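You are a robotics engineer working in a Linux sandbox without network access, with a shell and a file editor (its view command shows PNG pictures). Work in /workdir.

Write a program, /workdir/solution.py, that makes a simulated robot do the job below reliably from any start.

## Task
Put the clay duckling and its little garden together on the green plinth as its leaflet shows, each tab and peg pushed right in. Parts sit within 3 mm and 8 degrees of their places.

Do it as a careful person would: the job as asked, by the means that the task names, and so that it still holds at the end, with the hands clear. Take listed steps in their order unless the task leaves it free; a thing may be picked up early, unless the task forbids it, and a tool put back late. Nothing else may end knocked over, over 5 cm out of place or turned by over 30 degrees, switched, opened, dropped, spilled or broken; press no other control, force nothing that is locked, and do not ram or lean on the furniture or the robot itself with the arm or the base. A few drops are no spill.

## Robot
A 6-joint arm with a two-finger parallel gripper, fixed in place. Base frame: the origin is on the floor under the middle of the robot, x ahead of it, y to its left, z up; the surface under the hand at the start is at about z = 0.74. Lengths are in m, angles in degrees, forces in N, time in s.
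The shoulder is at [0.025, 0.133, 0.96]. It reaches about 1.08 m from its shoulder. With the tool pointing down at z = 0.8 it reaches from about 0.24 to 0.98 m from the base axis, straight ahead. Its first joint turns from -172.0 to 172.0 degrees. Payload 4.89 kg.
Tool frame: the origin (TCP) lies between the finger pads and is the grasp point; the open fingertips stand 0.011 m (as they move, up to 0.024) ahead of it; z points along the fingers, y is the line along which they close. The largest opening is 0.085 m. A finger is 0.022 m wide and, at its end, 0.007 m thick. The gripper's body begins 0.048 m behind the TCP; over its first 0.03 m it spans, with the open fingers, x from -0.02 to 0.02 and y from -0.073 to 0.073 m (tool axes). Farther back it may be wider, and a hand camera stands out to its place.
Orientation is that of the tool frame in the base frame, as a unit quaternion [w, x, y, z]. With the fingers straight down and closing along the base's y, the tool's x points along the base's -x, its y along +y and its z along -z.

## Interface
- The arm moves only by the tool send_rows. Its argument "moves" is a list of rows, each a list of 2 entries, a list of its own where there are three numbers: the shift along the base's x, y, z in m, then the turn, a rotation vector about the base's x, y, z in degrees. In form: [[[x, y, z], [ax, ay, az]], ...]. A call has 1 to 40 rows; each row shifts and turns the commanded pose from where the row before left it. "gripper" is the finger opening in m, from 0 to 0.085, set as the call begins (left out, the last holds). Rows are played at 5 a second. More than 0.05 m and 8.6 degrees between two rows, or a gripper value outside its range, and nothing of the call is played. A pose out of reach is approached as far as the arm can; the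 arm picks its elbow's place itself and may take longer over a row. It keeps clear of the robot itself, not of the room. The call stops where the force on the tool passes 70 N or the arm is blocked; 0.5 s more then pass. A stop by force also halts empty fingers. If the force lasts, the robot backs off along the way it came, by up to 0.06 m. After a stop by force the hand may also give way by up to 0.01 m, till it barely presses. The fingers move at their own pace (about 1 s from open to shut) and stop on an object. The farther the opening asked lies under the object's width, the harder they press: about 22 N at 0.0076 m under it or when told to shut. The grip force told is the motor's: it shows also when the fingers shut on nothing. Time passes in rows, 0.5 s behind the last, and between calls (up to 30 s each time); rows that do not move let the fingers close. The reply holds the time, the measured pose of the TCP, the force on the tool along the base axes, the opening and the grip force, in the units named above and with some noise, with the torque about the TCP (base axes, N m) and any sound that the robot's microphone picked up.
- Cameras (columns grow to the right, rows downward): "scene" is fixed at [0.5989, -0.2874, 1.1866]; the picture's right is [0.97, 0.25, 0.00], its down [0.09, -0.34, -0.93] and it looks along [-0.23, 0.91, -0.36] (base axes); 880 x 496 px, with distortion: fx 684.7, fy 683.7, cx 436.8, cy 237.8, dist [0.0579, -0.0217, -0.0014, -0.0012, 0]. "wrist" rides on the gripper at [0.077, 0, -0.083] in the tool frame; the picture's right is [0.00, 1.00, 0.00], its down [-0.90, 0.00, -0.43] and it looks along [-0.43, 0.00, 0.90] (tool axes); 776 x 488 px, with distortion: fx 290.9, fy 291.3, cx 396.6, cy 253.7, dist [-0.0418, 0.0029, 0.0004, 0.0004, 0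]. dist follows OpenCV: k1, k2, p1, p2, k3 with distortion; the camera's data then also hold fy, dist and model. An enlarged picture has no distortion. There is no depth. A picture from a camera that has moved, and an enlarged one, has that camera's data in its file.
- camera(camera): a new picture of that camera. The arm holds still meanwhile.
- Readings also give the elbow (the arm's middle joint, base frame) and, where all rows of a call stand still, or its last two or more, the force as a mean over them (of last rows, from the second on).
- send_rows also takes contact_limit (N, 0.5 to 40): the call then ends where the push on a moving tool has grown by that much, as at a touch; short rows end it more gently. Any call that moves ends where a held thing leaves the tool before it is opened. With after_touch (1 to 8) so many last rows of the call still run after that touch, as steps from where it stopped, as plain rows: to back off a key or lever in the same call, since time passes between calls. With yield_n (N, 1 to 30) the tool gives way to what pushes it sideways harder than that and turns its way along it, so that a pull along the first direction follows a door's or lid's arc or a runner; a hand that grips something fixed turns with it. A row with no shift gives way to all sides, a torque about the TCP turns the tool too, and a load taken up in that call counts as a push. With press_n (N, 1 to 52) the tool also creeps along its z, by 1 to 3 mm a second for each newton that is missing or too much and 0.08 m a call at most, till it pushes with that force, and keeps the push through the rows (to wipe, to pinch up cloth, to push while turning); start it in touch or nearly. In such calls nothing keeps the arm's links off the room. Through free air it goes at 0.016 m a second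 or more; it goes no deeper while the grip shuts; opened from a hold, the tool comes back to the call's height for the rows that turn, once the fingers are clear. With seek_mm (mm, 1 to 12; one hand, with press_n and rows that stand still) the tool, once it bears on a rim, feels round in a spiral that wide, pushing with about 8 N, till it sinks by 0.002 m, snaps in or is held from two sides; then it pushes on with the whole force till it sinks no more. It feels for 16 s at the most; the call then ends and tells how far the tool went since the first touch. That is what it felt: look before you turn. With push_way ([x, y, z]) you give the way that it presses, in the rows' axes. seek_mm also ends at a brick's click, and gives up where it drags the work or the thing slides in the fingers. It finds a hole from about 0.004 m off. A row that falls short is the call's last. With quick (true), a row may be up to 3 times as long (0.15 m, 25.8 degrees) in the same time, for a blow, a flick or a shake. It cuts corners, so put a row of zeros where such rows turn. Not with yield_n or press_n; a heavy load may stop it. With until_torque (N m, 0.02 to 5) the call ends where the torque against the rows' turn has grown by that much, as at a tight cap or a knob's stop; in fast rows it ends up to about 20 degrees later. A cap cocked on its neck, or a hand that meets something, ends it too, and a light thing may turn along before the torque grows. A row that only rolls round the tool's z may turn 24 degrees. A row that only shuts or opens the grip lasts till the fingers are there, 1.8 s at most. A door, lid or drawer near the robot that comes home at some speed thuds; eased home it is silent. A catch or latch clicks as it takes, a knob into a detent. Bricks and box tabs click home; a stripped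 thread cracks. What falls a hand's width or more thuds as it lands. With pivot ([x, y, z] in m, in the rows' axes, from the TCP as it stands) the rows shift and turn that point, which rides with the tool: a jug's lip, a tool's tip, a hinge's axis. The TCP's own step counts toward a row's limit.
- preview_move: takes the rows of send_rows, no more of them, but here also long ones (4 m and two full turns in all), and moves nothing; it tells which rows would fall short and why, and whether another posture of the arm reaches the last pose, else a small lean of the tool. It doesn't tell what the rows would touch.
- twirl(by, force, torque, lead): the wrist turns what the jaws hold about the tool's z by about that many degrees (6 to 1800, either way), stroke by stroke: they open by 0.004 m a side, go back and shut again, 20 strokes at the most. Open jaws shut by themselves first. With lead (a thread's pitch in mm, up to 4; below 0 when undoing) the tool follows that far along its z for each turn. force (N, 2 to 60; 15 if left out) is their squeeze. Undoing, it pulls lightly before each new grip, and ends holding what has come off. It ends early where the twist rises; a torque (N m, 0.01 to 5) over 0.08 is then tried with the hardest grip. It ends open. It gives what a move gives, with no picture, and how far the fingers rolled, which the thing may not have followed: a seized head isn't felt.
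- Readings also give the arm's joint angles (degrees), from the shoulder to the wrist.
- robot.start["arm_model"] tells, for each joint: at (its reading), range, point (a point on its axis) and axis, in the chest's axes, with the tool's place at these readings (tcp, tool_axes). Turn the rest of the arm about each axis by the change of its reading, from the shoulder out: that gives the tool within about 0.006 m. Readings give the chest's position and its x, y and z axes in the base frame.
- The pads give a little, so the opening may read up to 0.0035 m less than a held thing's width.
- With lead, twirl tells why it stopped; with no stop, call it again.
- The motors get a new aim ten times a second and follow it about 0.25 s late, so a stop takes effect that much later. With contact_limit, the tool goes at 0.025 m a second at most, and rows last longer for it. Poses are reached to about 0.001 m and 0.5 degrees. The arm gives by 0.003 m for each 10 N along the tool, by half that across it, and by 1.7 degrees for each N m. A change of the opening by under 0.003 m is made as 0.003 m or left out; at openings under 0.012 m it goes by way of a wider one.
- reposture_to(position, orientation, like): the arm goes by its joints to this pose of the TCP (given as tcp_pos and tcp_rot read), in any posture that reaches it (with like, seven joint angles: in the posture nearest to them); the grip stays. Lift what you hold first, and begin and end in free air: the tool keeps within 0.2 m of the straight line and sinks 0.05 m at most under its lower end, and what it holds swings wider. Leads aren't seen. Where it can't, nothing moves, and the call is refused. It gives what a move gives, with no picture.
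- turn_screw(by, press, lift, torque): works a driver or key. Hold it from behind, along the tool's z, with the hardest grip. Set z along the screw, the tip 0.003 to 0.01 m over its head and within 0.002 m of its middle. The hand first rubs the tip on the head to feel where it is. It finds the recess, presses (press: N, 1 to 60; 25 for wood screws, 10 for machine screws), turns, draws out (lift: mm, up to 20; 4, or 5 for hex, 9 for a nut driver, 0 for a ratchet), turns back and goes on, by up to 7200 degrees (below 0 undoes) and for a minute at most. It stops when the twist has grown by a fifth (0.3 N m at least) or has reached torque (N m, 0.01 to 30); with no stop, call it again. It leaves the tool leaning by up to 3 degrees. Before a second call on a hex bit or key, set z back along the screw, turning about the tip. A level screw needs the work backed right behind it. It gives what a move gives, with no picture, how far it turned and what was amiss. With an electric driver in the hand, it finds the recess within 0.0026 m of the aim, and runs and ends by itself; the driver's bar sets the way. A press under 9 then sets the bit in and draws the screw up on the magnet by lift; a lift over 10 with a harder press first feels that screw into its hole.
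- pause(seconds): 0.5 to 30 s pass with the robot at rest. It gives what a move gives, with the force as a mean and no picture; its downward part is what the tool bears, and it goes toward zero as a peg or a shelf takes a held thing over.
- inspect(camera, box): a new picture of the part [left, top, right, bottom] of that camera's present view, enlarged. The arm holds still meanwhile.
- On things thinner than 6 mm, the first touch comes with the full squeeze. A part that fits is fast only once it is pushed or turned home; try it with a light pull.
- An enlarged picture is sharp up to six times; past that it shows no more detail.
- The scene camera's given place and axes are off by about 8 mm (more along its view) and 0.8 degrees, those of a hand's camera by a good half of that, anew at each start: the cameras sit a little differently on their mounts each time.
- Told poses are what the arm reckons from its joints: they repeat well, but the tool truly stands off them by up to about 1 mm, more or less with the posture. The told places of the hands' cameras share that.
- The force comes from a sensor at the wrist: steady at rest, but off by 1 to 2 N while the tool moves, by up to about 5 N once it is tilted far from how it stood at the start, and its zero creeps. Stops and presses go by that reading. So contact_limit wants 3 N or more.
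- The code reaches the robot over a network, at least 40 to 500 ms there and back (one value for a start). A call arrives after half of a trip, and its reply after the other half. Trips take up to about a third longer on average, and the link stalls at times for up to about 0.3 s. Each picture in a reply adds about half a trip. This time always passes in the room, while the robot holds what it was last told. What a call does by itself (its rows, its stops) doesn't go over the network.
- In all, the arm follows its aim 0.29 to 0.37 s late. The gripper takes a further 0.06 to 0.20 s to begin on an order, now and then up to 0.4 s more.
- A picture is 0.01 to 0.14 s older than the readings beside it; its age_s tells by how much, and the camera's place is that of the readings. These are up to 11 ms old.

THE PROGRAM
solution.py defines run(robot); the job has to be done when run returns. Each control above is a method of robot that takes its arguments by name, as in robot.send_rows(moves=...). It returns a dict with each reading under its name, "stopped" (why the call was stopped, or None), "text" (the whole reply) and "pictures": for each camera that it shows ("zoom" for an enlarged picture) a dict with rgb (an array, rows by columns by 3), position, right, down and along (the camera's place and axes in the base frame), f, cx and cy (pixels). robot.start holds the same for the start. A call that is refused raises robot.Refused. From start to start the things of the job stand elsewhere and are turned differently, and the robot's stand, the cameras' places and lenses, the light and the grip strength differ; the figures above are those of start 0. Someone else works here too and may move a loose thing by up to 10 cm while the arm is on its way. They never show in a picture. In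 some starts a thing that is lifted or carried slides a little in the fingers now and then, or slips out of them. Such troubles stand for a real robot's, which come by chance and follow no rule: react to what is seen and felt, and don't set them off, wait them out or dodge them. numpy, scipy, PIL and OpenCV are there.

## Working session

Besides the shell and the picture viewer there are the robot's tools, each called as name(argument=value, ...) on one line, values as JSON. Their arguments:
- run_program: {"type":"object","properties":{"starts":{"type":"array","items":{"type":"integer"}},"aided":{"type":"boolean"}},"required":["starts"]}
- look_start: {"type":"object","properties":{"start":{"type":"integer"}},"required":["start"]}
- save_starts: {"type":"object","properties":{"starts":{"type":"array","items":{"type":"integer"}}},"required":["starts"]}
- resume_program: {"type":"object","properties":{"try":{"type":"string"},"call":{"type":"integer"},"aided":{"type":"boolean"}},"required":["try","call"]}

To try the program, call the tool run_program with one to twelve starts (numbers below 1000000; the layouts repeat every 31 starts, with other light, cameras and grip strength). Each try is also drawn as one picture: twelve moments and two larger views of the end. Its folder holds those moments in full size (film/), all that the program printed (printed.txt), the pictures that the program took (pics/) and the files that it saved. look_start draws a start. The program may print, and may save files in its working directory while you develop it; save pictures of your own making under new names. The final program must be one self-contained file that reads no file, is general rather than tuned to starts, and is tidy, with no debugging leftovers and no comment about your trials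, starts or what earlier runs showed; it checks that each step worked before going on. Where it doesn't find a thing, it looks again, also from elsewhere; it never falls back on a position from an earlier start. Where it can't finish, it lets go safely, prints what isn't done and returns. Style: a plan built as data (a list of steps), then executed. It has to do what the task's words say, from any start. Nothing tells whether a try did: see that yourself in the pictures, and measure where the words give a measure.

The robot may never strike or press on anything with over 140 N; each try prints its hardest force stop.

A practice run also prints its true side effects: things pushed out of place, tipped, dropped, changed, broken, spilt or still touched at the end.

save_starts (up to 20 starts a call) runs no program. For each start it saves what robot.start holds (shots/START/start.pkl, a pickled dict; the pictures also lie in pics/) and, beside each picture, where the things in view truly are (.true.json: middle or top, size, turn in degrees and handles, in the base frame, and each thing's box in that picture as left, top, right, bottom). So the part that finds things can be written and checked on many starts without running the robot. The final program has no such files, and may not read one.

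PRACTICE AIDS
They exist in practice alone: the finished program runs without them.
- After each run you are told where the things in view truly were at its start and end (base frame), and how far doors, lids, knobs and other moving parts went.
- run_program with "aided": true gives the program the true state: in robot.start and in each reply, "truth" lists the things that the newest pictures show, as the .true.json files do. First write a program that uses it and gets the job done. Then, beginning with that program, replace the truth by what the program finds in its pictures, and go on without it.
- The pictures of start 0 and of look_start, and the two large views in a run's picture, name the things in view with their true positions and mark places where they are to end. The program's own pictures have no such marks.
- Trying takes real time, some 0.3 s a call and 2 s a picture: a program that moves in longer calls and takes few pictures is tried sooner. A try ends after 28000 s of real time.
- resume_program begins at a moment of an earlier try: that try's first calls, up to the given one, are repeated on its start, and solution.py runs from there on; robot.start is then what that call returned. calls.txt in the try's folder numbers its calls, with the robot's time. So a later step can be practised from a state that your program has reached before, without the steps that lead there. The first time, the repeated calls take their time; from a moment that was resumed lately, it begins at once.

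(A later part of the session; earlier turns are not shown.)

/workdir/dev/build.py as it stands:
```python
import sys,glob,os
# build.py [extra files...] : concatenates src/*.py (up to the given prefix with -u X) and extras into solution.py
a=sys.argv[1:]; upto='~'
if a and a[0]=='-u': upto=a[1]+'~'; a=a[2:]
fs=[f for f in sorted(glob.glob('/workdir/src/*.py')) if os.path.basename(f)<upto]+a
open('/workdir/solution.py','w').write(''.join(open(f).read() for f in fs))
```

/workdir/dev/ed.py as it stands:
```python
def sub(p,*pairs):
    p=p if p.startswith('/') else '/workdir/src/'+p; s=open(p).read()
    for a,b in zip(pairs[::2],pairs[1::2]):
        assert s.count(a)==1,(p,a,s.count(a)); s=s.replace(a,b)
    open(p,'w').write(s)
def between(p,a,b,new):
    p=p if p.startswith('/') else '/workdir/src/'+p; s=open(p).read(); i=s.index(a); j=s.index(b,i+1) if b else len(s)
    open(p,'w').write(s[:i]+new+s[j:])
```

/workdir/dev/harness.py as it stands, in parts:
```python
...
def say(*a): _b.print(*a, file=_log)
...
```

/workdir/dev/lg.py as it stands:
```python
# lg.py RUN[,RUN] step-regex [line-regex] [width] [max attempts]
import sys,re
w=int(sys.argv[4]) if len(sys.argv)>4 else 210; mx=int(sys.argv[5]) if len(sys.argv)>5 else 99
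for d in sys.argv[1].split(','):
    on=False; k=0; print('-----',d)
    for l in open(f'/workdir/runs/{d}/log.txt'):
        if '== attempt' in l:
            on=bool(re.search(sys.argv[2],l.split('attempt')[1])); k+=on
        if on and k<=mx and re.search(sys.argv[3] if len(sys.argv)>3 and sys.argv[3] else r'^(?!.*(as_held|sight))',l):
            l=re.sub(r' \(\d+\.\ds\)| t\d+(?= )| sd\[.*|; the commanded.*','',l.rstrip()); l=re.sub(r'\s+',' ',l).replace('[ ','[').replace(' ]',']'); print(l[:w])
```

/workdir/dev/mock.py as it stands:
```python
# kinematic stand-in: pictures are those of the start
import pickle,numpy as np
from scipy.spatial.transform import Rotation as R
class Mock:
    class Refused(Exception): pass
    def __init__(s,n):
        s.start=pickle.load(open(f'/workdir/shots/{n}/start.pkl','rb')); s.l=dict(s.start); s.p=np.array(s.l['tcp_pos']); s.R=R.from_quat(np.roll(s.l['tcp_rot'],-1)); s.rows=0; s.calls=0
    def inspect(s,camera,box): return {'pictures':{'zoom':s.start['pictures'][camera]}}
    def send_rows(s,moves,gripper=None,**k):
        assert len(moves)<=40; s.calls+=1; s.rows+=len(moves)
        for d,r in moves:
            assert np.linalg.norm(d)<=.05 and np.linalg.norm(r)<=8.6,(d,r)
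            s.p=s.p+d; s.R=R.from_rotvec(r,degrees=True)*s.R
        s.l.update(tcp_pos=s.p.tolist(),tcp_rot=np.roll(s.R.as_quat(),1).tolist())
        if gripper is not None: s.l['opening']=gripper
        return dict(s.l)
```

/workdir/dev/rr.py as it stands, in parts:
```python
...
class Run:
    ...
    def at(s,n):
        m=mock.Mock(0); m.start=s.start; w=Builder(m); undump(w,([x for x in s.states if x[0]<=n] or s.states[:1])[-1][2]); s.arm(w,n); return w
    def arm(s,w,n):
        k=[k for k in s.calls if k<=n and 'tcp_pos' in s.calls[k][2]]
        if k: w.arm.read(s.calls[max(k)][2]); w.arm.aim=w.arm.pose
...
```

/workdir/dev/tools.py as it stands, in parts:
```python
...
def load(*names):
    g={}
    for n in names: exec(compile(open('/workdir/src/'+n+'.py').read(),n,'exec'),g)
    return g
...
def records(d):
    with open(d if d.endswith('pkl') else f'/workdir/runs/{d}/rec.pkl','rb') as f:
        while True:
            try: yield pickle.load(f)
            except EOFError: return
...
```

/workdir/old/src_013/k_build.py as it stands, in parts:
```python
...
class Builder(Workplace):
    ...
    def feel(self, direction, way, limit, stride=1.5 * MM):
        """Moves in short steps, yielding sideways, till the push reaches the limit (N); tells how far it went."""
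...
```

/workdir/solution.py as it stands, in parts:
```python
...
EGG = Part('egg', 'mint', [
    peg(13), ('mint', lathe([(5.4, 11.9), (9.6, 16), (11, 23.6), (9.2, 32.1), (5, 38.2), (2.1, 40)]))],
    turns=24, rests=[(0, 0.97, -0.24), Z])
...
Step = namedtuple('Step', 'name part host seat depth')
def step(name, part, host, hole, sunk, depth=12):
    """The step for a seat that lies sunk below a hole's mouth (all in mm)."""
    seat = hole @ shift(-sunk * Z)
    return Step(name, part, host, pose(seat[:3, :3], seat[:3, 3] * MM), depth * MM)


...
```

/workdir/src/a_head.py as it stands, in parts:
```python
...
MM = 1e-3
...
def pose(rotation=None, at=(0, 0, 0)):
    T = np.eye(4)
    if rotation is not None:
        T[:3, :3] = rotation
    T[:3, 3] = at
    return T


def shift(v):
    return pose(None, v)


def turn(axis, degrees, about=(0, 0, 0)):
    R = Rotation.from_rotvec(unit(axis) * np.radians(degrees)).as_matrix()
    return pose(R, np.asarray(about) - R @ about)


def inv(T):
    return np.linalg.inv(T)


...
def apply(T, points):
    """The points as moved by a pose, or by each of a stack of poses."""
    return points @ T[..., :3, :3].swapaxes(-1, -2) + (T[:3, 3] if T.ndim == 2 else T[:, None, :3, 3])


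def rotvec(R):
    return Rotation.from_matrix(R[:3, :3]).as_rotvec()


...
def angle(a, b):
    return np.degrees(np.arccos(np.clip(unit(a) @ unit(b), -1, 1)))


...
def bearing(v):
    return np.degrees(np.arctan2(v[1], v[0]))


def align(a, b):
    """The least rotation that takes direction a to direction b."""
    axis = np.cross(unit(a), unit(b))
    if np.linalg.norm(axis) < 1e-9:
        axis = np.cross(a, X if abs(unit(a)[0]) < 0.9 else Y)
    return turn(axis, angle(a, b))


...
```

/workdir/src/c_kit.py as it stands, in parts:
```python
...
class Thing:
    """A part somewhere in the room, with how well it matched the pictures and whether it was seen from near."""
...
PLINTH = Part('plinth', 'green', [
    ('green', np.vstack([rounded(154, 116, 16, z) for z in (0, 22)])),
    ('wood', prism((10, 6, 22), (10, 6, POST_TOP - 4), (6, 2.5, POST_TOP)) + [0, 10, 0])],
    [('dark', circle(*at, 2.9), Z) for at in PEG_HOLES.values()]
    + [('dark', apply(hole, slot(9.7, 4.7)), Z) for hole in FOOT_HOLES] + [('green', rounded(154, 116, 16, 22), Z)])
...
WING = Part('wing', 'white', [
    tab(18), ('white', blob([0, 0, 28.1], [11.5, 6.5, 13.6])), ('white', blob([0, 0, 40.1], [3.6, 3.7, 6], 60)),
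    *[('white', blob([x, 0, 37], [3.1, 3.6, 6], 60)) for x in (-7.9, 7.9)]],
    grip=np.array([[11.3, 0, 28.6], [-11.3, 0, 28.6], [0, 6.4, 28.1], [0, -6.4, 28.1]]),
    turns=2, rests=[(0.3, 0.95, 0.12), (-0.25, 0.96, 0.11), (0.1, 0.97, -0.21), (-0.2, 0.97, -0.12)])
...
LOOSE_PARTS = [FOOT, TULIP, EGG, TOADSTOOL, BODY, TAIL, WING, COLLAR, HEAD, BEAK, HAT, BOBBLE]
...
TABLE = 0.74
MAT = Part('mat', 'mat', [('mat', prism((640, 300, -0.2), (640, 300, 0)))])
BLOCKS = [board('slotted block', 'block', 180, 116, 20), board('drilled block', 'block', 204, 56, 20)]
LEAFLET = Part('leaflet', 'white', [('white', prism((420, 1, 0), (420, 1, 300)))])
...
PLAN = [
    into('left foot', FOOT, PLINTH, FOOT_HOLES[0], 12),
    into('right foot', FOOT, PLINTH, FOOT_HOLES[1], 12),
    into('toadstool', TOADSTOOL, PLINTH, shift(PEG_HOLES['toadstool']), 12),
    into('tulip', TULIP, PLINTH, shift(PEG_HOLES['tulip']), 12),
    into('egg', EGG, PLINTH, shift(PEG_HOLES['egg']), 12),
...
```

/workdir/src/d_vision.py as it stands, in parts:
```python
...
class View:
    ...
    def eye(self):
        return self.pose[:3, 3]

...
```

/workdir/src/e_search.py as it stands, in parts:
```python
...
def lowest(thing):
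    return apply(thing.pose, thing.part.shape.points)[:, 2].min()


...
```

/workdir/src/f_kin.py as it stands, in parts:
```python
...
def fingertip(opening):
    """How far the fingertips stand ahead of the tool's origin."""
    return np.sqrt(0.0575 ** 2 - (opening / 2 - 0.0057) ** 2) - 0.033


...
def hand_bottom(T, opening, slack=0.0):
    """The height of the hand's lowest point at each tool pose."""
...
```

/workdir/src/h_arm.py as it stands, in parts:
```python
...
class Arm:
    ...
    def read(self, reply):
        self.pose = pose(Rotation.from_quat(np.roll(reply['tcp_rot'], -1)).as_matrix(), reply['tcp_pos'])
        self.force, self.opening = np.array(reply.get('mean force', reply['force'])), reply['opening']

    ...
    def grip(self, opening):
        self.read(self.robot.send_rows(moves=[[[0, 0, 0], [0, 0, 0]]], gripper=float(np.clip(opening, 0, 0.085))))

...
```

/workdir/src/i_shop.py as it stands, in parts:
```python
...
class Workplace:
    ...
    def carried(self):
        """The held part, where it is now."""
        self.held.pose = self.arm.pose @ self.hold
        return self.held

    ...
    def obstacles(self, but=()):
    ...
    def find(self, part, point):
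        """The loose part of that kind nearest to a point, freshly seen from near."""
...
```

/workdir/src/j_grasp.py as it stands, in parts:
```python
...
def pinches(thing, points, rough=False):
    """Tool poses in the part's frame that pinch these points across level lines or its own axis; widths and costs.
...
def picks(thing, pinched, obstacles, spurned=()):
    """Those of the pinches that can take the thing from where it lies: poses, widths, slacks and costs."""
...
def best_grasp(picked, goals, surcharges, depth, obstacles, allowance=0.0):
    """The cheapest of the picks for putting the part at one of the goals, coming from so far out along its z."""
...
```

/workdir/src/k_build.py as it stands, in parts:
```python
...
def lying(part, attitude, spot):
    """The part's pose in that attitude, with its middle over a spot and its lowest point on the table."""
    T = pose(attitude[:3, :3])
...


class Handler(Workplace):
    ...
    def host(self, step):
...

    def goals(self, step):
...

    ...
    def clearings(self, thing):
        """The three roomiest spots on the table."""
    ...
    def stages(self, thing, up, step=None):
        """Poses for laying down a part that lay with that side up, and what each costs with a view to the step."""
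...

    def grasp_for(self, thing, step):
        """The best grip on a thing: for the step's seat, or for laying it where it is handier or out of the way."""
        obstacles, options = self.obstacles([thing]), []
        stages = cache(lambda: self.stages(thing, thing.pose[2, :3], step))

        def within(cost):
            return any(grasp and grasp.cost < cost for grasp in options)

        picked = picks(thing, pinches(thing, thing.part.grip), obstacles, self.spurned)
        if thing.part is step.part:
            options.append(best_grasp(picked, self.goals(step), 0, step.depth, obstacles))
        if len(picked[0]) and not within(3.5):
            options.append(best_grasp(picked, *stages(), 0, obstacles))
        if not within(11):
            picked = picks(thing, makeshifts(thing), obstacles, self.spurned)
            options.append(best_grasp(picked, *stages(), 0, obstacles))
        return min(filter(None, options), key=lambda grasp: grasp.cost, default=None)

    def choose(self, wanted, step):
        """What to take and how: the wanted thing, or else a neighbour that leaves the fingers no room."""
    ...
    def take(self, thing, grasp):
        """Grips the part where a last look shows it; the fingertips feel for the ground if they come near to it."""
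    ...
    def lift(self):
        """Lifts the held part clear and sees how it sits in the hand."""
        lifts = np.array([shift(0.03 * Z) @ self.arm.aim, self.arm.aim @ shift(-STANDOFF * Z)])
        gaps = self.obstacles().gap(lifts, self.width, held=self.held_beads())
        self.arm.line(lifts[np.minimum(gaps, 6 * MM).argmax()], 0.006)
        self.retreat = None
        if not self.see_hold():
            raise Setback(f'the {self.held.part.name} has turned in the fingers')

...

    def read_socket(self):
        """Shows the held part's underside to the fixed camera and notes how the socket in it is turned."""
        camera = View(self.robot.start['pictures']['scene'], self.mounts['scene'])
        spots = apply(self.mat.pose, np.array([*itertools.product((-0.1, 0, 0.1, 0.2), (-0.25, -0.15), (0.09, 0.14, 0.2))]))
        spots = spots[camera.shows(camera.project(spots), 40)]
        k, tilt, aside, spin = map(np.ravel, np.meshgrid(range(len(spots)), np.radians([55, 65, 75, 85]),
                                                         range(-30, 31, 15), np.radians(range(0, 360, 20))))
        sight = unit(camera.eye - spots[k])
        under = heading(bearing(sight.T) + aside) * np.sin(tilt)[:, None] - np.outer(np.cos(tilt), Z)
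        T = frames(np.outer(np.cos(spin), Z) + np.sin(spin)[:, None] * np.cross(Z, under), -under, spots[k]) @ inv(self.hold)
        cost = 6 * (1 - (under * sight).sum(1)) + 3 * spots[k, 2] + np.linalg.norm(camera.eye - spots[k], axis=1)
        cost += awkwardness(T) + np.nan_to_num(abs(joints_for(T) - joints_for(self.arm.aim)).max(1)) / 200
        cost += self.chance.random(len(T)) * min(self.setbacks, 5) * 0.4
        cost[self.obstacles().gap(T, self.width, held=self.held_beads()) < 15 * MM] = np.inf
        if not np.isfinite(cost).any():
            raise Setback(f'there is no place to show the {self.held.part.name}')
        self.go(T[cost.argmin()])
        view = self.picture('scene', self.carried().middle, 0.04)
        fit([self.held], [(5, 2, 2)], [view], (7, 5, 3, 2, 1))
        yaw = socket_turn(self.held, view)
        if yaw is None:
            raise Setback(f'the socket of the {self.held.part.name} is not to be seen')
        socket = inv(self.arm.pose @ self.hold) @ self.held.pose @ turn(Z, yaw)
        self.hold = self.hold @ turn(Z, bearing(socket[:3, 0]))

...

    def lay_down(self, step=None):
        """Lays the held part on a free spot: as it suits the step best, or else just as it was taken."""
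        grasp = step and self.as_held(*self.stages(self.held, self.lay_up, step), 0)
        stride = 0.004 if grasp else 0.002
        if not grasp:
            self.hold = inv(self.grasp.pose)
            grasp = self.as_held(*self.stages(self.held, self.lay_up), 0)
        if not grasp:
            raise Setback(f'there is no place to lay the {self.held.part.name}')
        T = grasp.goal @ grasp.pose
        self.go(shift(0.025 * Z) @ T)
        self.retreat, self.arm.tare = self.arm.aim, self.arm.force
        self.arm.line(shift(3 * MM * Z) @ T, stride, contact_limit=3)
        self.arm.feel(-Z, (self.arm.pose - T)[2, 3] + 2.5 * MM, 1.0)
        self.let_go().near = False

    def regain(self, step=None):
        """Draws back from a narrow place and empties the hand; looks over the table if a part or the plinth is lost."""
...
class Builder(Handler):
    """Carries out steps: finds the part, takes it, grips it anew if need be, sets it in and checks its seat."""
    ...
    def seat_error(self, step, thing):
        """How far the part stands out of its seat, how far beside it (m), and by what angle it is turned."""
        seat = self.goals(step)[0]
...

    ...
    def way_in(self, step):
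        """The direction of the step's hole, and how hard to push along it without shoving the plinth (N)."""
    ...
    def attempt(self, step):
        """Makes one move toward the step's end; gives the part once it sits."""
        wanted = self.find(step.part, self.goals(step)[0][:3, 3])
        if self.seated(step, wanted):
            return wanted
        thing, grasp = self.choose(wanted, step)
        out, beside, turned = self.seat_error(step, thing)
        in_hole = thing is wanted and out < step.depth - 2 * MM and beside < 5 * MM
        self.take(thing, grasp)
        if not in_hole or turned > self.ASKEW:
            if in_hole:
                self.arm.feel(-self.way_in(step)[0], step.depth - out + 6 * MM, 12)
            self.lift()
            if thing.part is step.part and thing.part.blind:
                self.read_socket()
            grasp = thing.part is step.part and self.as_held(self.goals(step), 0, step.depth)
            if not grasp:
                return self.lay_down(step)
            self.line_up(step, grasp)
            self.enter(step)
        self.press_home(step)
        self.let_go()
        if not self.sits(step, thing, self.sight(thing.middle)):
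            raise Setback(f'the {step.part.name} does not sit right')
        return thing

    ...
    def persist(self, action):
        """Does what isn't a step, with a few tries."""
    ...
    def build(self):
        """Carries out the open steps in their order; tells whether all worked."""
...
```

```bash
cd /workdir && cat > /tmp/e3.py <<'E'
exec(open('/workdir/dev/ed.py').read())
sub('k_build.py',
"""        if not in_hole or turned > self.ASKEW:
            if in_hole:
                self.arm.feel(-self.way_in(step)[0], step.depth - out + 6 * MM, 12)
            self.lift()
""","""        outward, way = -self.way_in(step)[0], step.depth - out + 6 * MM
        if in_hole:
            self.retreat = shift(way * outward) @ self.arm.aim
        if not in_hole or turned > self.ASKEW:
            if in_hole:
                self.arm.feel(outward, way, 12)
            self.lift()
""")
E
python3 /tmp/e3.py
cat > dev/main.py <<'E'


# ---- dev: logging wrappers, checkpoints, resume (config in /workdir/dev/cfg.py)
import os as _os
CFG = {}
exec(open('/workdir/dev/cfg.py').read(), CFG)
_P = {p.name: p for p in LOOSE_PARTS + BLOCKS + [PLINTH, MAT, LEAFLET]}
def dump(w):
    d = lambda t: None if t is None else (t.part.name, t.pose, t.score, t.near)
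    s = {k: d(getattr(w, k)) for k in ('mat', 'leaflet', 'plinth', 'held')}
    s.update({k: [d(t) for t in getattr(w, k)] for k in ('blocks', 'loose')})
    s['done'] = {k: d(t) for k, t in w.done.items()}; s['grasp'] = w.grasp and tuple(w.grasp)
    s['plain'] = copy.deepcopy({k: v for k, v in vars(w).items() if k not in s and k not in ('robot', 'arm')})
    s['arm'] = {k: v for k, v in vars(w.arm).items() if k != 'robot'}
    return s
def undump(w, s):
    def mk(d):
        if d is None: return None
        t = Thing(_P[d[0]], d[1]); t.score, t.near = d[2:]; return t
    for k in ('mat', 'leaflet', 'plinth', 'held'): setattr(w, k, mk(s[k]))
    for k in ('blocks', 'loose'): setattr(w, k, [mk(d) for d in s[k]])
    w.done = {k: mk(d) for k, d in s['done'].items()} if 'done' in s else {st.name: mk(d) for st, d in zip(PLAN, s['built'])}
    w.grasp = s.get('grasp') and Grasp(*s['grasp'])
    vars(w).update(copy.deepcopy(s['plain'])); vars(w.arm).update(s['arm'])
def vs_truth(w, t):
    c = [x for x in (w.robot.truth or []) if np.linalg.norm(t.middle - x['centre']) < .03 and t.part.name in x['name'] and not (t.part.name == 'hat' and 'bobble' in x['name'])]
    s = f"{t.part.name} s{t.score:.2f} t{angle(t.pose[:3, 2], Z):.1f} y{bearing(t.pose[:3, 0]):.1f}" + (f" r{np.degrees(np.arcsin(t.pose[2, 0])):.0f}" if t.part is WING else '')
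    if c:
        x = min(c, key=lambda x: np.linalg.norm(t.middle - x['centre'])); s += f" [e{((t.middle - x['centre']) * 1000).round(1)} t{x.get('tilt')} y{x.get('yaw')}]"
    return s
def wrap(cls, name, after=None, before=None):
    if not hasattr(cls, name): return
    f = getattr(cls, name)
    def g(self, *a, **k):
        t0 = _time.process_time(); b = before(self, *a, **k) if before else None
        r = f(self, *a, **k)
        if after:
            m = after(self, r, b, *a, **k)
            if m: say(f"#{self.robot.n} t{self.robot.t:.0f} {name} ({_time.process_time() - t0:.1f}s) {m}")
        return r
    setattr(cls, name, g)
def _ck(w, step=None):
    n = step.name if step else 'end'; w.robot.put('state', n, (w.robot.n, dump(w))); say(f"#{w.robot.n} t{w.robot.t:.0f} == attempt {n}")
def _hd(A, B):
    return f"d{(B[:3, 3] - A[:3, 3]) * 1000} r{np.degrees(rotvec(B @ inv(A)))}"
def _g(t, g):
    return 'None' if g is None else f"{t.part.name} cost {g.cost:.1f} w{g.width * 1000:.1f} lean {angle((t.pose @ g.pose)[:3, 2], -Z):.0f}>{angle((g.goal @ g.pose)[:3, 2], -Z):.0f} goal z{g.goal[2, 3]:.3f} t{angle(g.goal[:3, 2], Z):.0f} y{g.pose[:3, 1]}"
wrap(Builder, 'regain', before=_ck)
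wrap(Builder, 'survey', lambda w, r, b, *a: w.robot.put('state', 'survey', (w.robot.n, dump(w))) or '; '.join(vs_truth(w, t) for t in [w.plinth] + w.loose))
wrap(Builder, 'find', lambda w, r, b, *a: w.robot.put('state', 'found', (w.robot.n, dump(w))) or vs_truth(w, r))
wrap(Builder, 'grasp_for', lambda w, g, b, t, *a: _g(t, g))
wrap(Builder, 'as_held', lambda w, g, b, *a: 'None' if g is None else f"cost {g.cost:.1f}")
wrap(Builder, 'take', lambda w, r, b, *a: f"opening {w.arm.opening * 1000:.1f}")
wrap(Builder, 'see_hold', lambda w, r, b, *a, **k: f'{r} ' + vs_truth(w, w.held) + ' ' + _hd(b, w.hold), lambda w, *a, **k: w.hold)
wrap(Builder, 'read_socket', lambda w, r, b, *a, **k: vs_truth(w, w.carried()))
wrap(Builder, 'follow', lambda w, r, b, f, *a, **k: f'{r} ' + vs_truth(w, f) + ' ' + _hd(b, f.pose), lambda w, f, *a, **k: f.pose)
wrap(Builder, 'compare', lambda w, r, b, st, t, *a: vs_truth(w, t) + ' | ' + vs_truth(w, w.host(st)) + ' err %.1f %.1f %.1f' % tuple(np.array(w.seat_error(st, t)) * [1000, 1000, 1]))
wrap(Builder, 'lay_down', lambda w, r, b, *a: vs_truth(w, w.loose[-1]))
wrap(Builder, 'review', before=lambda w: say(f'#{w.robot.n} t{w.robot.t:.0f} == attempt review'))
def _f0(a, d, *x, **k): a.trace = (d, a.pose[:3, 3], [])
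def _f1(a, r, b, *x, **k):
    tr = a.trace[2]; a.trace = None; return f"gone {r * 1000:.1f}/{x[1] * 1000:.1f}: " + ' '.join(tr)
wrap(Arm, 'feel', _f1, _f0)
def _play(a, r, b, *x, **k):
    tr = getattr(a, 'trace', None)
    if tr:
        f = a.force - a.tare; p = -f @ tr[0]; tr[2].append(f"{(a.pose[:3, 3] - tr[1]) @ tr[0] * 1000:.1f}:{p:.1f}/{np.linalg.norm(f + p * tr[0]):.1f}")
wrap(Arm, 'play', _play)
def print(*a): say('PRINT', *a)
_run, _init = run, Builder.__init__
def run(robot):
    r = Rec(robot); saved = None
    if CFG.get('resume'):
        d, n = CFG['resume']
        with open(f'/workdir/runs/{d}/rec.pkl', 'rb') as f:
            while True:
                x = _pk.load(f)
                if x[0] == 'start': r.start = x[2]; r.put(*x)
                if x[0] == 'state' and x[2][0] == n: saved = x[2][1]; r.n = n; break
    def init(w, robot):
        _init(w, robot)
        if saved: undump(w, saved)
    Builder.__init__ = init
    if CFG.get('only'): PLAN[:] = [s for s in PLAN if s.name in CFG['only']]
    try:
        if CFG.get('patch'): exec(CFG['patch'], globals())
        _run(r)
        say('END ok')
    except Exception:
        say(_tb.format_exc())
    say('time', r.t, 'wall', r.wall, 'cpu', _time.process_time(), 'rss', __import__('resource').getrusage(0).ru_maxrss // 1000)
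E
sed -i "s/(?!.\*(as_held|sight))/(?!.*(as_held|follow))/" dev/lg.py
cat > /tmp/q.py <<'E'
import sys,resource; sys.path.insert(0,'/workdir/dev')
from rr import *
def desc(x,G):
    if G is None: return None
    return f"{x.part.name} cost {G.cost:.1f} w{G.width*1000:.0f} lean {angle((x.pose@G.pose)[:3,2],-Z):.0f}>{angle((G.goal@G.pose)[:3,2],-Z):.0f} goal t{angle(G.goal[:3,2],Z):.0f} low {(lowest(Thing(x.part,G.goal))-TABLE)*1000:.0f} spare {(hand_bottom((x.pose@G.pose)[None],np.array([G.width]),G.slack)[0]-TABLE)*1000:.1f} y{G.pose[:3,1]}"
if __name__=='__main__':
  for d in sys.argv[1].split(','):
    R=Run(d,False); w=R.at([s for s in R.states if s[2]['plinth']][0][0]); del R; print('==',d,len(w.loose))
    for t in w.loose: t.near=True
    for st in PLAN:
        c=sorted([t for t in w.loose if t.part is st.part and t.score>.3],key=lambda t:np.linalg.norm(t.middle-w.goals(st)[0][:3,3]))
        if c:
            x=c[0]; t0=time.time()
            try: y,G=w.choose(x,st)
            except Setback: y,G=x,None
            if G is None or y is not x or G.cost>float(sys.argv[2]): print(st.name,round(angle(x.pose[:3,2],Z)),'r%.0f'%np.degrees(np.arcsin(x.pose[2,0])),(apply(inv(w.mat.pose),x.middle)*1000).round(),'OTHER' if y is not x else '',desc(y,G),round(time.time()-t0,1),flush=True)
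            w.loose.remove(x)
        else: print(st.name,'MISSING')
        b=Thing(st.part,w.goals(st)[0]); b.near=True; w.done[st.name]=b
  print('rss',resource.getrusage(0).ru_maxrss//1000)
E
python3 /tmp/q.py 013_start0,013_start9 0
```

```text
== 013_start0 14
left foot 44 r-0 [ 11. -85.   8.]  foot cost 4.8 w23 lean 0>0 goal t44 low 0 spare 0.9 y[ 1.    0.03 -0.02] 9.0
right foot 49 r-13 [-157. -202.    8.]  foot cost 7.7 w22 lean 52>5 goal t0 low 10 spare -0.7 y[ 0.93  0.35 -0.06] 8.2
toadstool 0 r-0 [-10. 124.  23.]  toadstool cost 0.0 w27 lean 0>0 goal t0 low 10 spare 28.9 y[-0.13 -0.99  0.  ] 2.6
tulip 86 r-0 [-153.  209.    7.]  tulip cost 2.5 w22 lean 15>15 goal t86 low 0 spare 2.3 y[ 0.61 -0.05  0.79] 5.2
egg 1 r-0 [-106.  134.   20.]  egg cost 0.0 w22 lean 1>1 goal t0 low 10 spare 16.9 y[ 0.38 -0.92  0.  ] 2.5
body 1 r-0 [  85. -158.   23.]  body cost 0.3 w53 lean 30>30 goal t0 low 22 spare 10.1 y[-0.99 -0.13  0.  ] 3.1
tail 74 r-0 [-190.   19.    6.]  tail cost 9.4 w36 lean 0>0 goal t74 low 0 spare 1.5 y[ 0.4   0.25 -0.88] 3.5
right wing 85 r24 [-108. -171.    6.]  wing cost 15.9 w38 lean 0>25 goal t102 low 3 spare 1.3 y[ 0.66 -0.23 -0.71] 3.7
left wing 84 r17 [-190.  135.    5.]  wing cost 16.6 w22 lean 2>20 goal t102 low 3 spare 1.3 y[ 0.97 -0.26  0.  ] 3.9
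collar 1 r-0 [290.  94.   5.]  collar cost 2.2 w44 lean 0>1 goal t0 low 68 spare 0.6 y[ 0.61 -0.79  0.  ] 0.5
head 0 r0 [171. -10.  18.]  head cost 0.0 w41 lean 0>0 goal t0 low 78 spare 11.2 y[0. 1. 0.] 3.1
beak 76 r3 [165.  78.   5.]  beak cost 1.6 w19 lean 0>5 goal t72 low 91 spare 1.5 y[-1.    0.05  0.01] 1.4
hat 0 r-0 [304. -55.  12.]  hat cost 0.0 w29 lean 0>0 goal t0 low 114 spare 6.8 y[-0.13  0.99 -0.  ] 2.3
bobble 0 r0 [ 87. 130.  11.]  bobble cost 0.1 w17 lean 0>0 goal t0 low 130 spare 9.1 y[ 0.97 -0.26  0.  ] 2.8
== 013_start9 16
left foot 44 r0 [ 18. 122.  10.]  foot cost 4.5 w23 lean 0>0 goal t44 low 0 spare 2.4 y[1. 0. 0.] 8.8
right foot 44 r-0 [-226.    7.    9.]  foot cost 4.5 w23 lean 53>8 goal t0 low 11 spare 1.3 y[1. 0. 0.] 8.4
toadstool 1 r1 [-282.    9.   23.]  toadstool cost 0.1 w27 lean 8>8 goal t0 low 11 spare 22.2 y[ 0.97 -0.26  0.  ] 1.8
tulip 86 r-0 [-55. 128.   8.]  tulip cost 5.0 w22 lean 23>23 goal t86 low 0 spare 2.8 y[-0.67 -0.05  0.74] 5.6
egg 104 r0 [-36.  66.  13.]  egg cost 10.5 w37 lean 0>0 goal t104 low 0 spare 6.4 y[0.44 0.22 0.87] 17.6
body 1 r-1 [248. -90.  25.]  body cost 0.3 w53 lean 30>29 goal t0 low 23 spare 12.3 y[-0.79 -0.61 -0.  ] 3.2
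tail 75 r0 [  91. -240.    8.]  tail cost 2.6 w15 lean 15>5 goal t55 low 52 spare 0.5 y[1. 0. 0.] 0.9
right wing 102 r5 [  63. -105.    9.]  wing cost 4.3 w22 lean 37>6 goal t60 low 50 spare -0.5 y[-1.    0.09  0.  ] 3.6
left wing 82 r17 [-19. 138.   7.]  wing cost 10.6 w22 lean 23>13 goal t60 low 50 spare -0.8 y[-0.97  0.26  0.  ] 2.7
collar 1 r-1 [166.  78.   6.]  collar cost 1.9 w44 lean 1>1 goal t0 low 69 spare 1.0 y[ 0.61 -0.79  0.  ] 0.8
head 1 r0 [256.  35.  20.]  head cost 0.0 w43 lean 0>0 goal t0 low 79 spare 8.3 y[-1.  0.  0.] 3.0
beak 78 r3 [-197.  -58.    6.]  beak cost 6.5 w19 lean 0>0 goal t78 low 0 spare 2.1 y[ 0.67 -0.19  0.72] 5.4
hat 1 r-0 [ 86. 116.  13.]  hat cost 0.0 w29 lean 1>0 goal t0 low 115 spare 7.5 y[ 0.13 -0.99  0.  ] 3.0
bobble MISSING
rss 176
```

```bash
cd /workdir && cat > /tmp/q3.py <<'E'
import sys; sys.path.insert(0,'/workdir/dev')
from rr import *
exec(open('/tmp/q.py').read().split("if __name__")[0])
R=Run('013_start0',False); w=R.at([s for s in R.states if s[1]=='right wing'][0][0]); del R
st=PLAN[7]; w.loose=[t for t in w.loose if t.part is not WING]
def dd(x,G):
    if G is None: return None
    r=WING.grip@G.pose[:3,1]; l=apply(inv(G.pose),WING.grip[[r.argmin(),r.argmax()]])*1000
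    return desc(x,G)+f" deep{(fingertip(G.width)*1000-l[:,2]).round(1)} side{l[:,0].round(1)} slack{G.slack*1000}"
for up in WING.rests:
  for yaw in (0,180):
    x=Thing(WING,np.eye(4)); x.pose=lying(WING,turn(Z,yaw)@align(up,Z),w.clearings(x)[0]); x.near=True
    ob=w.obstacles(); print(up,yaw,'edge heights',(apply(x.pose,WING.grip[:2])[:,2]-TABLE)*1000)
    p=picks(x,pinches(x,WING.grip),ob); S=w.stages(x,up,st)
    print('  direct',dd(x,best_grasp(p,w.goals(st),0,st.depth,ob)))
    print('  staged',dd(x,best_grasp(p,*S,0,ob)))
    p=picks(x,pinches(x,WING.stems[0]),ob); print('  stem  ',desc(x,best_grasp(p,*S,0,ob)))
    p=picks(x,pinches(x,WING.shape.points,True),ob); print('  rough ',desc(x,best_grasp(p,*S,0,ob)))
E
python3 /tmp/q3.py
```

```text
[0.3  0.95 0.12] 0 edge heights [10.65  3.9 ]
  direct wing cost 13.5 w22 lean 23>13 goal t60 low 49 spare -0.2 y[ 0.97 -0.26  0.  ] deep[1.6 6.7] side[-5.4 -2.6] slack9.000000000000002
  staged wing cost 16.2 w22 lean 10>19 goal t102 low 3 spare -0.5 y[-0.99  0.13 -0.  ] deep[5.3 2.4] side[3.8 4.2] slack9.000000000000002
  stem   wing cost 12.5 w10 lean 5>25 goal t102 low 3 spare 0.4 y[-0.92  0.38  0.  ]
  rough  wing cost 12.2 w23 lean 23>8 goal t102 low 3 spare 0.9 y[ 0.95 -0.28 -0.17]
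[0.3  0.95 0.12] 180 edge heights [10.65  3.9 ]
  direct wing cost 12.1 w22 lean 30>14 goal t60 low 49 spare -0.6 y[ 0.97 -0.26  0.  ] deep[1.6 6.3] side[-5.8 -2.2] slack9.000000000000002
  staged wing cost 16.2 w22 lean 10>19 goal t102 low 3 spare -0.5 y[ 0.99 -0.13  0.  ] deep[2.4 5.3] side[-4.2 -3.8] slack9.000000000000002
  stem   wing cost 12.5 w10 lean 5>25 goal t102 low 3 spare 0.4 y[ 0.92 -0.38 -0.  ]
  rough  wing cost 12.5 w22 lean 3>21 goal t102 low 3 spare 1.4 y[ 0.97 -0.26 -0.  ]
[-0.25  0.96  0.11] 0 edge heights [4.23 9.9 ]
  direct wing cost 9.9 w22 lean 24>7 goal t60 low 49 spare -0.8 y[-0.99 -0.13  0.  ] deep[1.6 4.2] side[4.7 3.3] slack4.500000000000001
  staged wing cost 16.0 w22 lean 7>7 goal t84 low 3 spare -0.4 y[-0.99 -0.13  0.  ] deep[3.2 6.1] side[ 0.2 -0.2] slack9.000000000000002
  stem   wing cost 13.0 w10 lean 0>28 goal t102 low 3 spare 1.1 y[0.97 0.26 0.  ]
  rough  wing cost 11.0 w46 lean 0>0 goal t84 low 0 spare 2.2 y[ 0.03 -0.1   0.99]
[-0.25  0.96  0.11] 180 edge heights [4.23 9.9 ]
  direct wing cost 9.9 w22 lean 24>7 goal t60 low 49 spare -0.8 y[-0.99 -0.13  0.  ] deep[1.6 4.2] side[4.7 3.3] slack4.500000000000001
  staged wing cost 16.0 w22 lean 7>7 goal t84 low 3 spare -0.4 y[-0.99 -0.13  0.  ] deep[3.2 6.1] side[ 0.2 -0.2] slack9.000000000000002
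  stem   wing cost 13.0 w10 lean 0>28 goal t102 low 3 spare 1.1 y[-0.97 -0.26  0.  ]
  rough  wing cost 11.0 w46 lean 0>0 goal t84 low 0 spare 2.2 y[ 0.03 -0.1   0.99]
[ 0.1   0.97 -0.21] 0 edge heights [8.04 5.78]
  direct None
  staged wing cost 9.0 w22 lean 0>0 goal t102 low 3 spare 1.5 y[-0.99  0.1  -0.03] deep[6.6 4.3] side[-0.1  0.1] slack9.000000000000002
  stem   wing cost 7.2 w9 lean 9>9 goal t102 low 0 spare 4.0 y[1. 0. 0.]
  rough  wing cost 7.5 w23 lean 0>0 goal t102 low 0 spare 3.8 y[ 0.99 -0.1   0.03]
[ 0.1   0.97 -0.21] 180 edge heights [8.04 5.78]
  direct wing cost 6.1 w22 lean 37>6 goal t60 low 49 spare -0.6 y[ 0.99 -0.1   0.03] deep[3.2 4.9] side[-4.7 -3.3] slack9.000000000000002
  staged wing cost 9.0 w22 lean 0>0 goal t102 low 3 spare 1.5 y[ 0.99 -0.1   0.03] deep[4.3 6.6] side[-0.1  0.1] slack9.000000000000002
  stem   wing cost 7.2 w9 lean 9>9 goal t102 low 0 spare 4.0 y[1. 0. 0.]
  rough  wing cost 7.5 w23 lean 0>0 goal t102 low 0 spare 3.8 y[ 0.99 -0.1   0.03]
[-0.2   0.97 -0.12] 0 edge heights [4.58 9.11]
  direct wing cost 11.8 w23 lean 32>7 goal t60 low 49 spare -0.9 y[-1.  0.  0.] deep[1.6 1.6] side[6.4 6.4] slack4.500000000000001
  staged wing cost 14.1 w23 lean 12>8 goal t102 low 3 spare -0.9 y[1. 0. 0.] deep[3.2 3.2] side[-4. -4.] slack9.000000000000002
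  stem   wing cost 9.3 w9 lean 12>8 goal t102 low 0 spare 1.6 y[-1.  0.  0.]
  rough  wing cost 10.2 w44 lean 15>3 goal t102 low 0 spare 1.6 y[-0.29 -0.18 -0.94]
[-0.2   0.97 -0.12] 180 edge heights [4.58 9.11]
  direct wing cost 8.0 w22 lean 60>24 goal t60 low 49 spare -0.8 y[0.99 0.13 0.  ] deep[5.  3.2] side[-5.2 -7.6] slack9.000000000000002
  staged wing cost 14.1 w23 lean 12>8 goal t102 low 3 spare -0.9 y[1. 0. 0.] deep[3.2 3.2] side[-4. -4.] slack9.000000000000002
  stem   wing cost 9.3 w9 lean 12>8 goal t102 low 0 spare 1.6 y[-1.  0.  0.]
  rough  wing cost 10.2 w44 lean 15>3 goal t102 low 0 spare 1.6 y[0.29 0.18 0.94]
```

```bash
cd /workdir && cat > dev/exp_wing.py <<'E'
def _run(r):
    w = Builder(r); w.build(); w.setbacks = 0
    kinds = 'A B C D B C D E A B C D'.split(); k0 = int(abs(r.start['tcp_pos'][0]) * 1e4) % 12; kinds = kinds[k0:] + kinds[:k0]
    point = apply(w.mat.pose, np.array([0.08, -0.2, 0])); after_stem = False
    def lay(rest):
        goals = np.array([shift(d * MM * Z) @ lying(WING, turn(Z, y) @ align(min(WING.turns[:, :3, :3] @ rest, key=lambda q: angle(q, w.lay_up)), Z), s) for s in w.clearings(w.held) for y in range(0, 360, 15) for d in (0, 3, 6)])
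        w.stages = lambda *a: (goals, np.tile([0, 1.5, 3], len(goals) // 3))
        try: w.lay_down(PLAN[0])
        finally: del w.stages
    for _ in range(15):
        if not kinds: break
        kind = '-'
        try:
            w.regain(); x = w.find(WING, point); point = x.middle
            up = x.pose[2, :3]; ob = w.obstacles([x]); ob.level -= 1.5 * MM
            kind = 'F' if up[2] < -0.05 else kinds.pop(0)
            def options(kind):
                pin = pinches(x, WING.stems[0]) if kind == 'D' else pinches(x, WING.shape.points, True) if kind == 'E' else pinches(x, WING.grip)
                G, wd, sl, c = picks(x, pin, ob); T = x.pose @ G; skew = np.degrees(np.arccos(abs(G[:, 0, 1]).clip(0, 1))); lean = np.degrees(np.arcsin(-G[:, 2, 2] + 0)) + np.degrees(np.arcsin(up[2]))
                ok = {'A': (abs(T[:, 2, 1]) < .05) & (abs(lean - 30) < 9), 'B': (abs(skew - 7.5) < 1) & (abs(lean - 26) < 7), 'C': (skew < 1) & (abs(lean - 26) < 7), 'D': abs(T[:, 2, 1]) < .07, 'E': abs(G[:, 2, 1]) > .98, 'F': (skew < 8) & (abs(lean - 40) < 9)}[kind]
                c = c + 3 * np.maximum(TABLE - hand_bottom(T, wd, 4.5 * MM), 0) / MM
                if not ok.any(): return None
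                k = np.flatnonzero(ok)[c[ok].argmin()]; return Grasp(G[k], wd[k], sl[k], None, c[k]), skew[k], lean[k]
            o = options(kind)
            if o is None:
                kind = 'X'; g = w.grasp_for(x, None.__class__ and Step('', EGG, PLINTH, np.eye(4), 0)); o = g, -1, -1
                if g is None: say('EXP ungrippable'); w.loose.remove(x); point = np.zeros(3); continue
            g = o[0]; T = x.pose @ g.pose; low = apply(x.pose, WING.grip[:2]); low = low[low[:, 2].argmin()]
            info = f"EXP {kind} up{up} skew{o[1]:.0f} lean{o[2]:.0f} spare{(hand_bottom(T[None], np.array([g.width]), g.slack)[0] - TABLE) * 1000:.1f} edge at {(apply(inv(T), low) - fingertip(g.width) * Z) * 1000}"
            try: w.take(x, g)
            finally: say(info, f'w{g.width * 1000:.1f} op{w.arm.opening * 1000:.1f}')
            w.lift(); say(f'EXP   lifted op{w.arm.opening * 1000:.1f}')
            lay(WING.rests[2 if kind == 'D' else 0]); point = w.loose[-1].middle
        except Setback as e:
            say('EXP   setback', e)
            if w.held is not None: point = w.clearings(w.held)[0]
    w.persist(w.withdraw)
E
cat > dev/cfg.py <<'E'
only=['hat','bobble']
patch=open('/workdir/dev/exp_wing.py').read()
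E
python3 dev/build.py dev/harness.py dev/main.py && python3 -c "import ast;ast.parse(open('solution.py').read())" && python3 -m pyflakes solution.py 2>/dev/null | head
```

```text
(no output)
```

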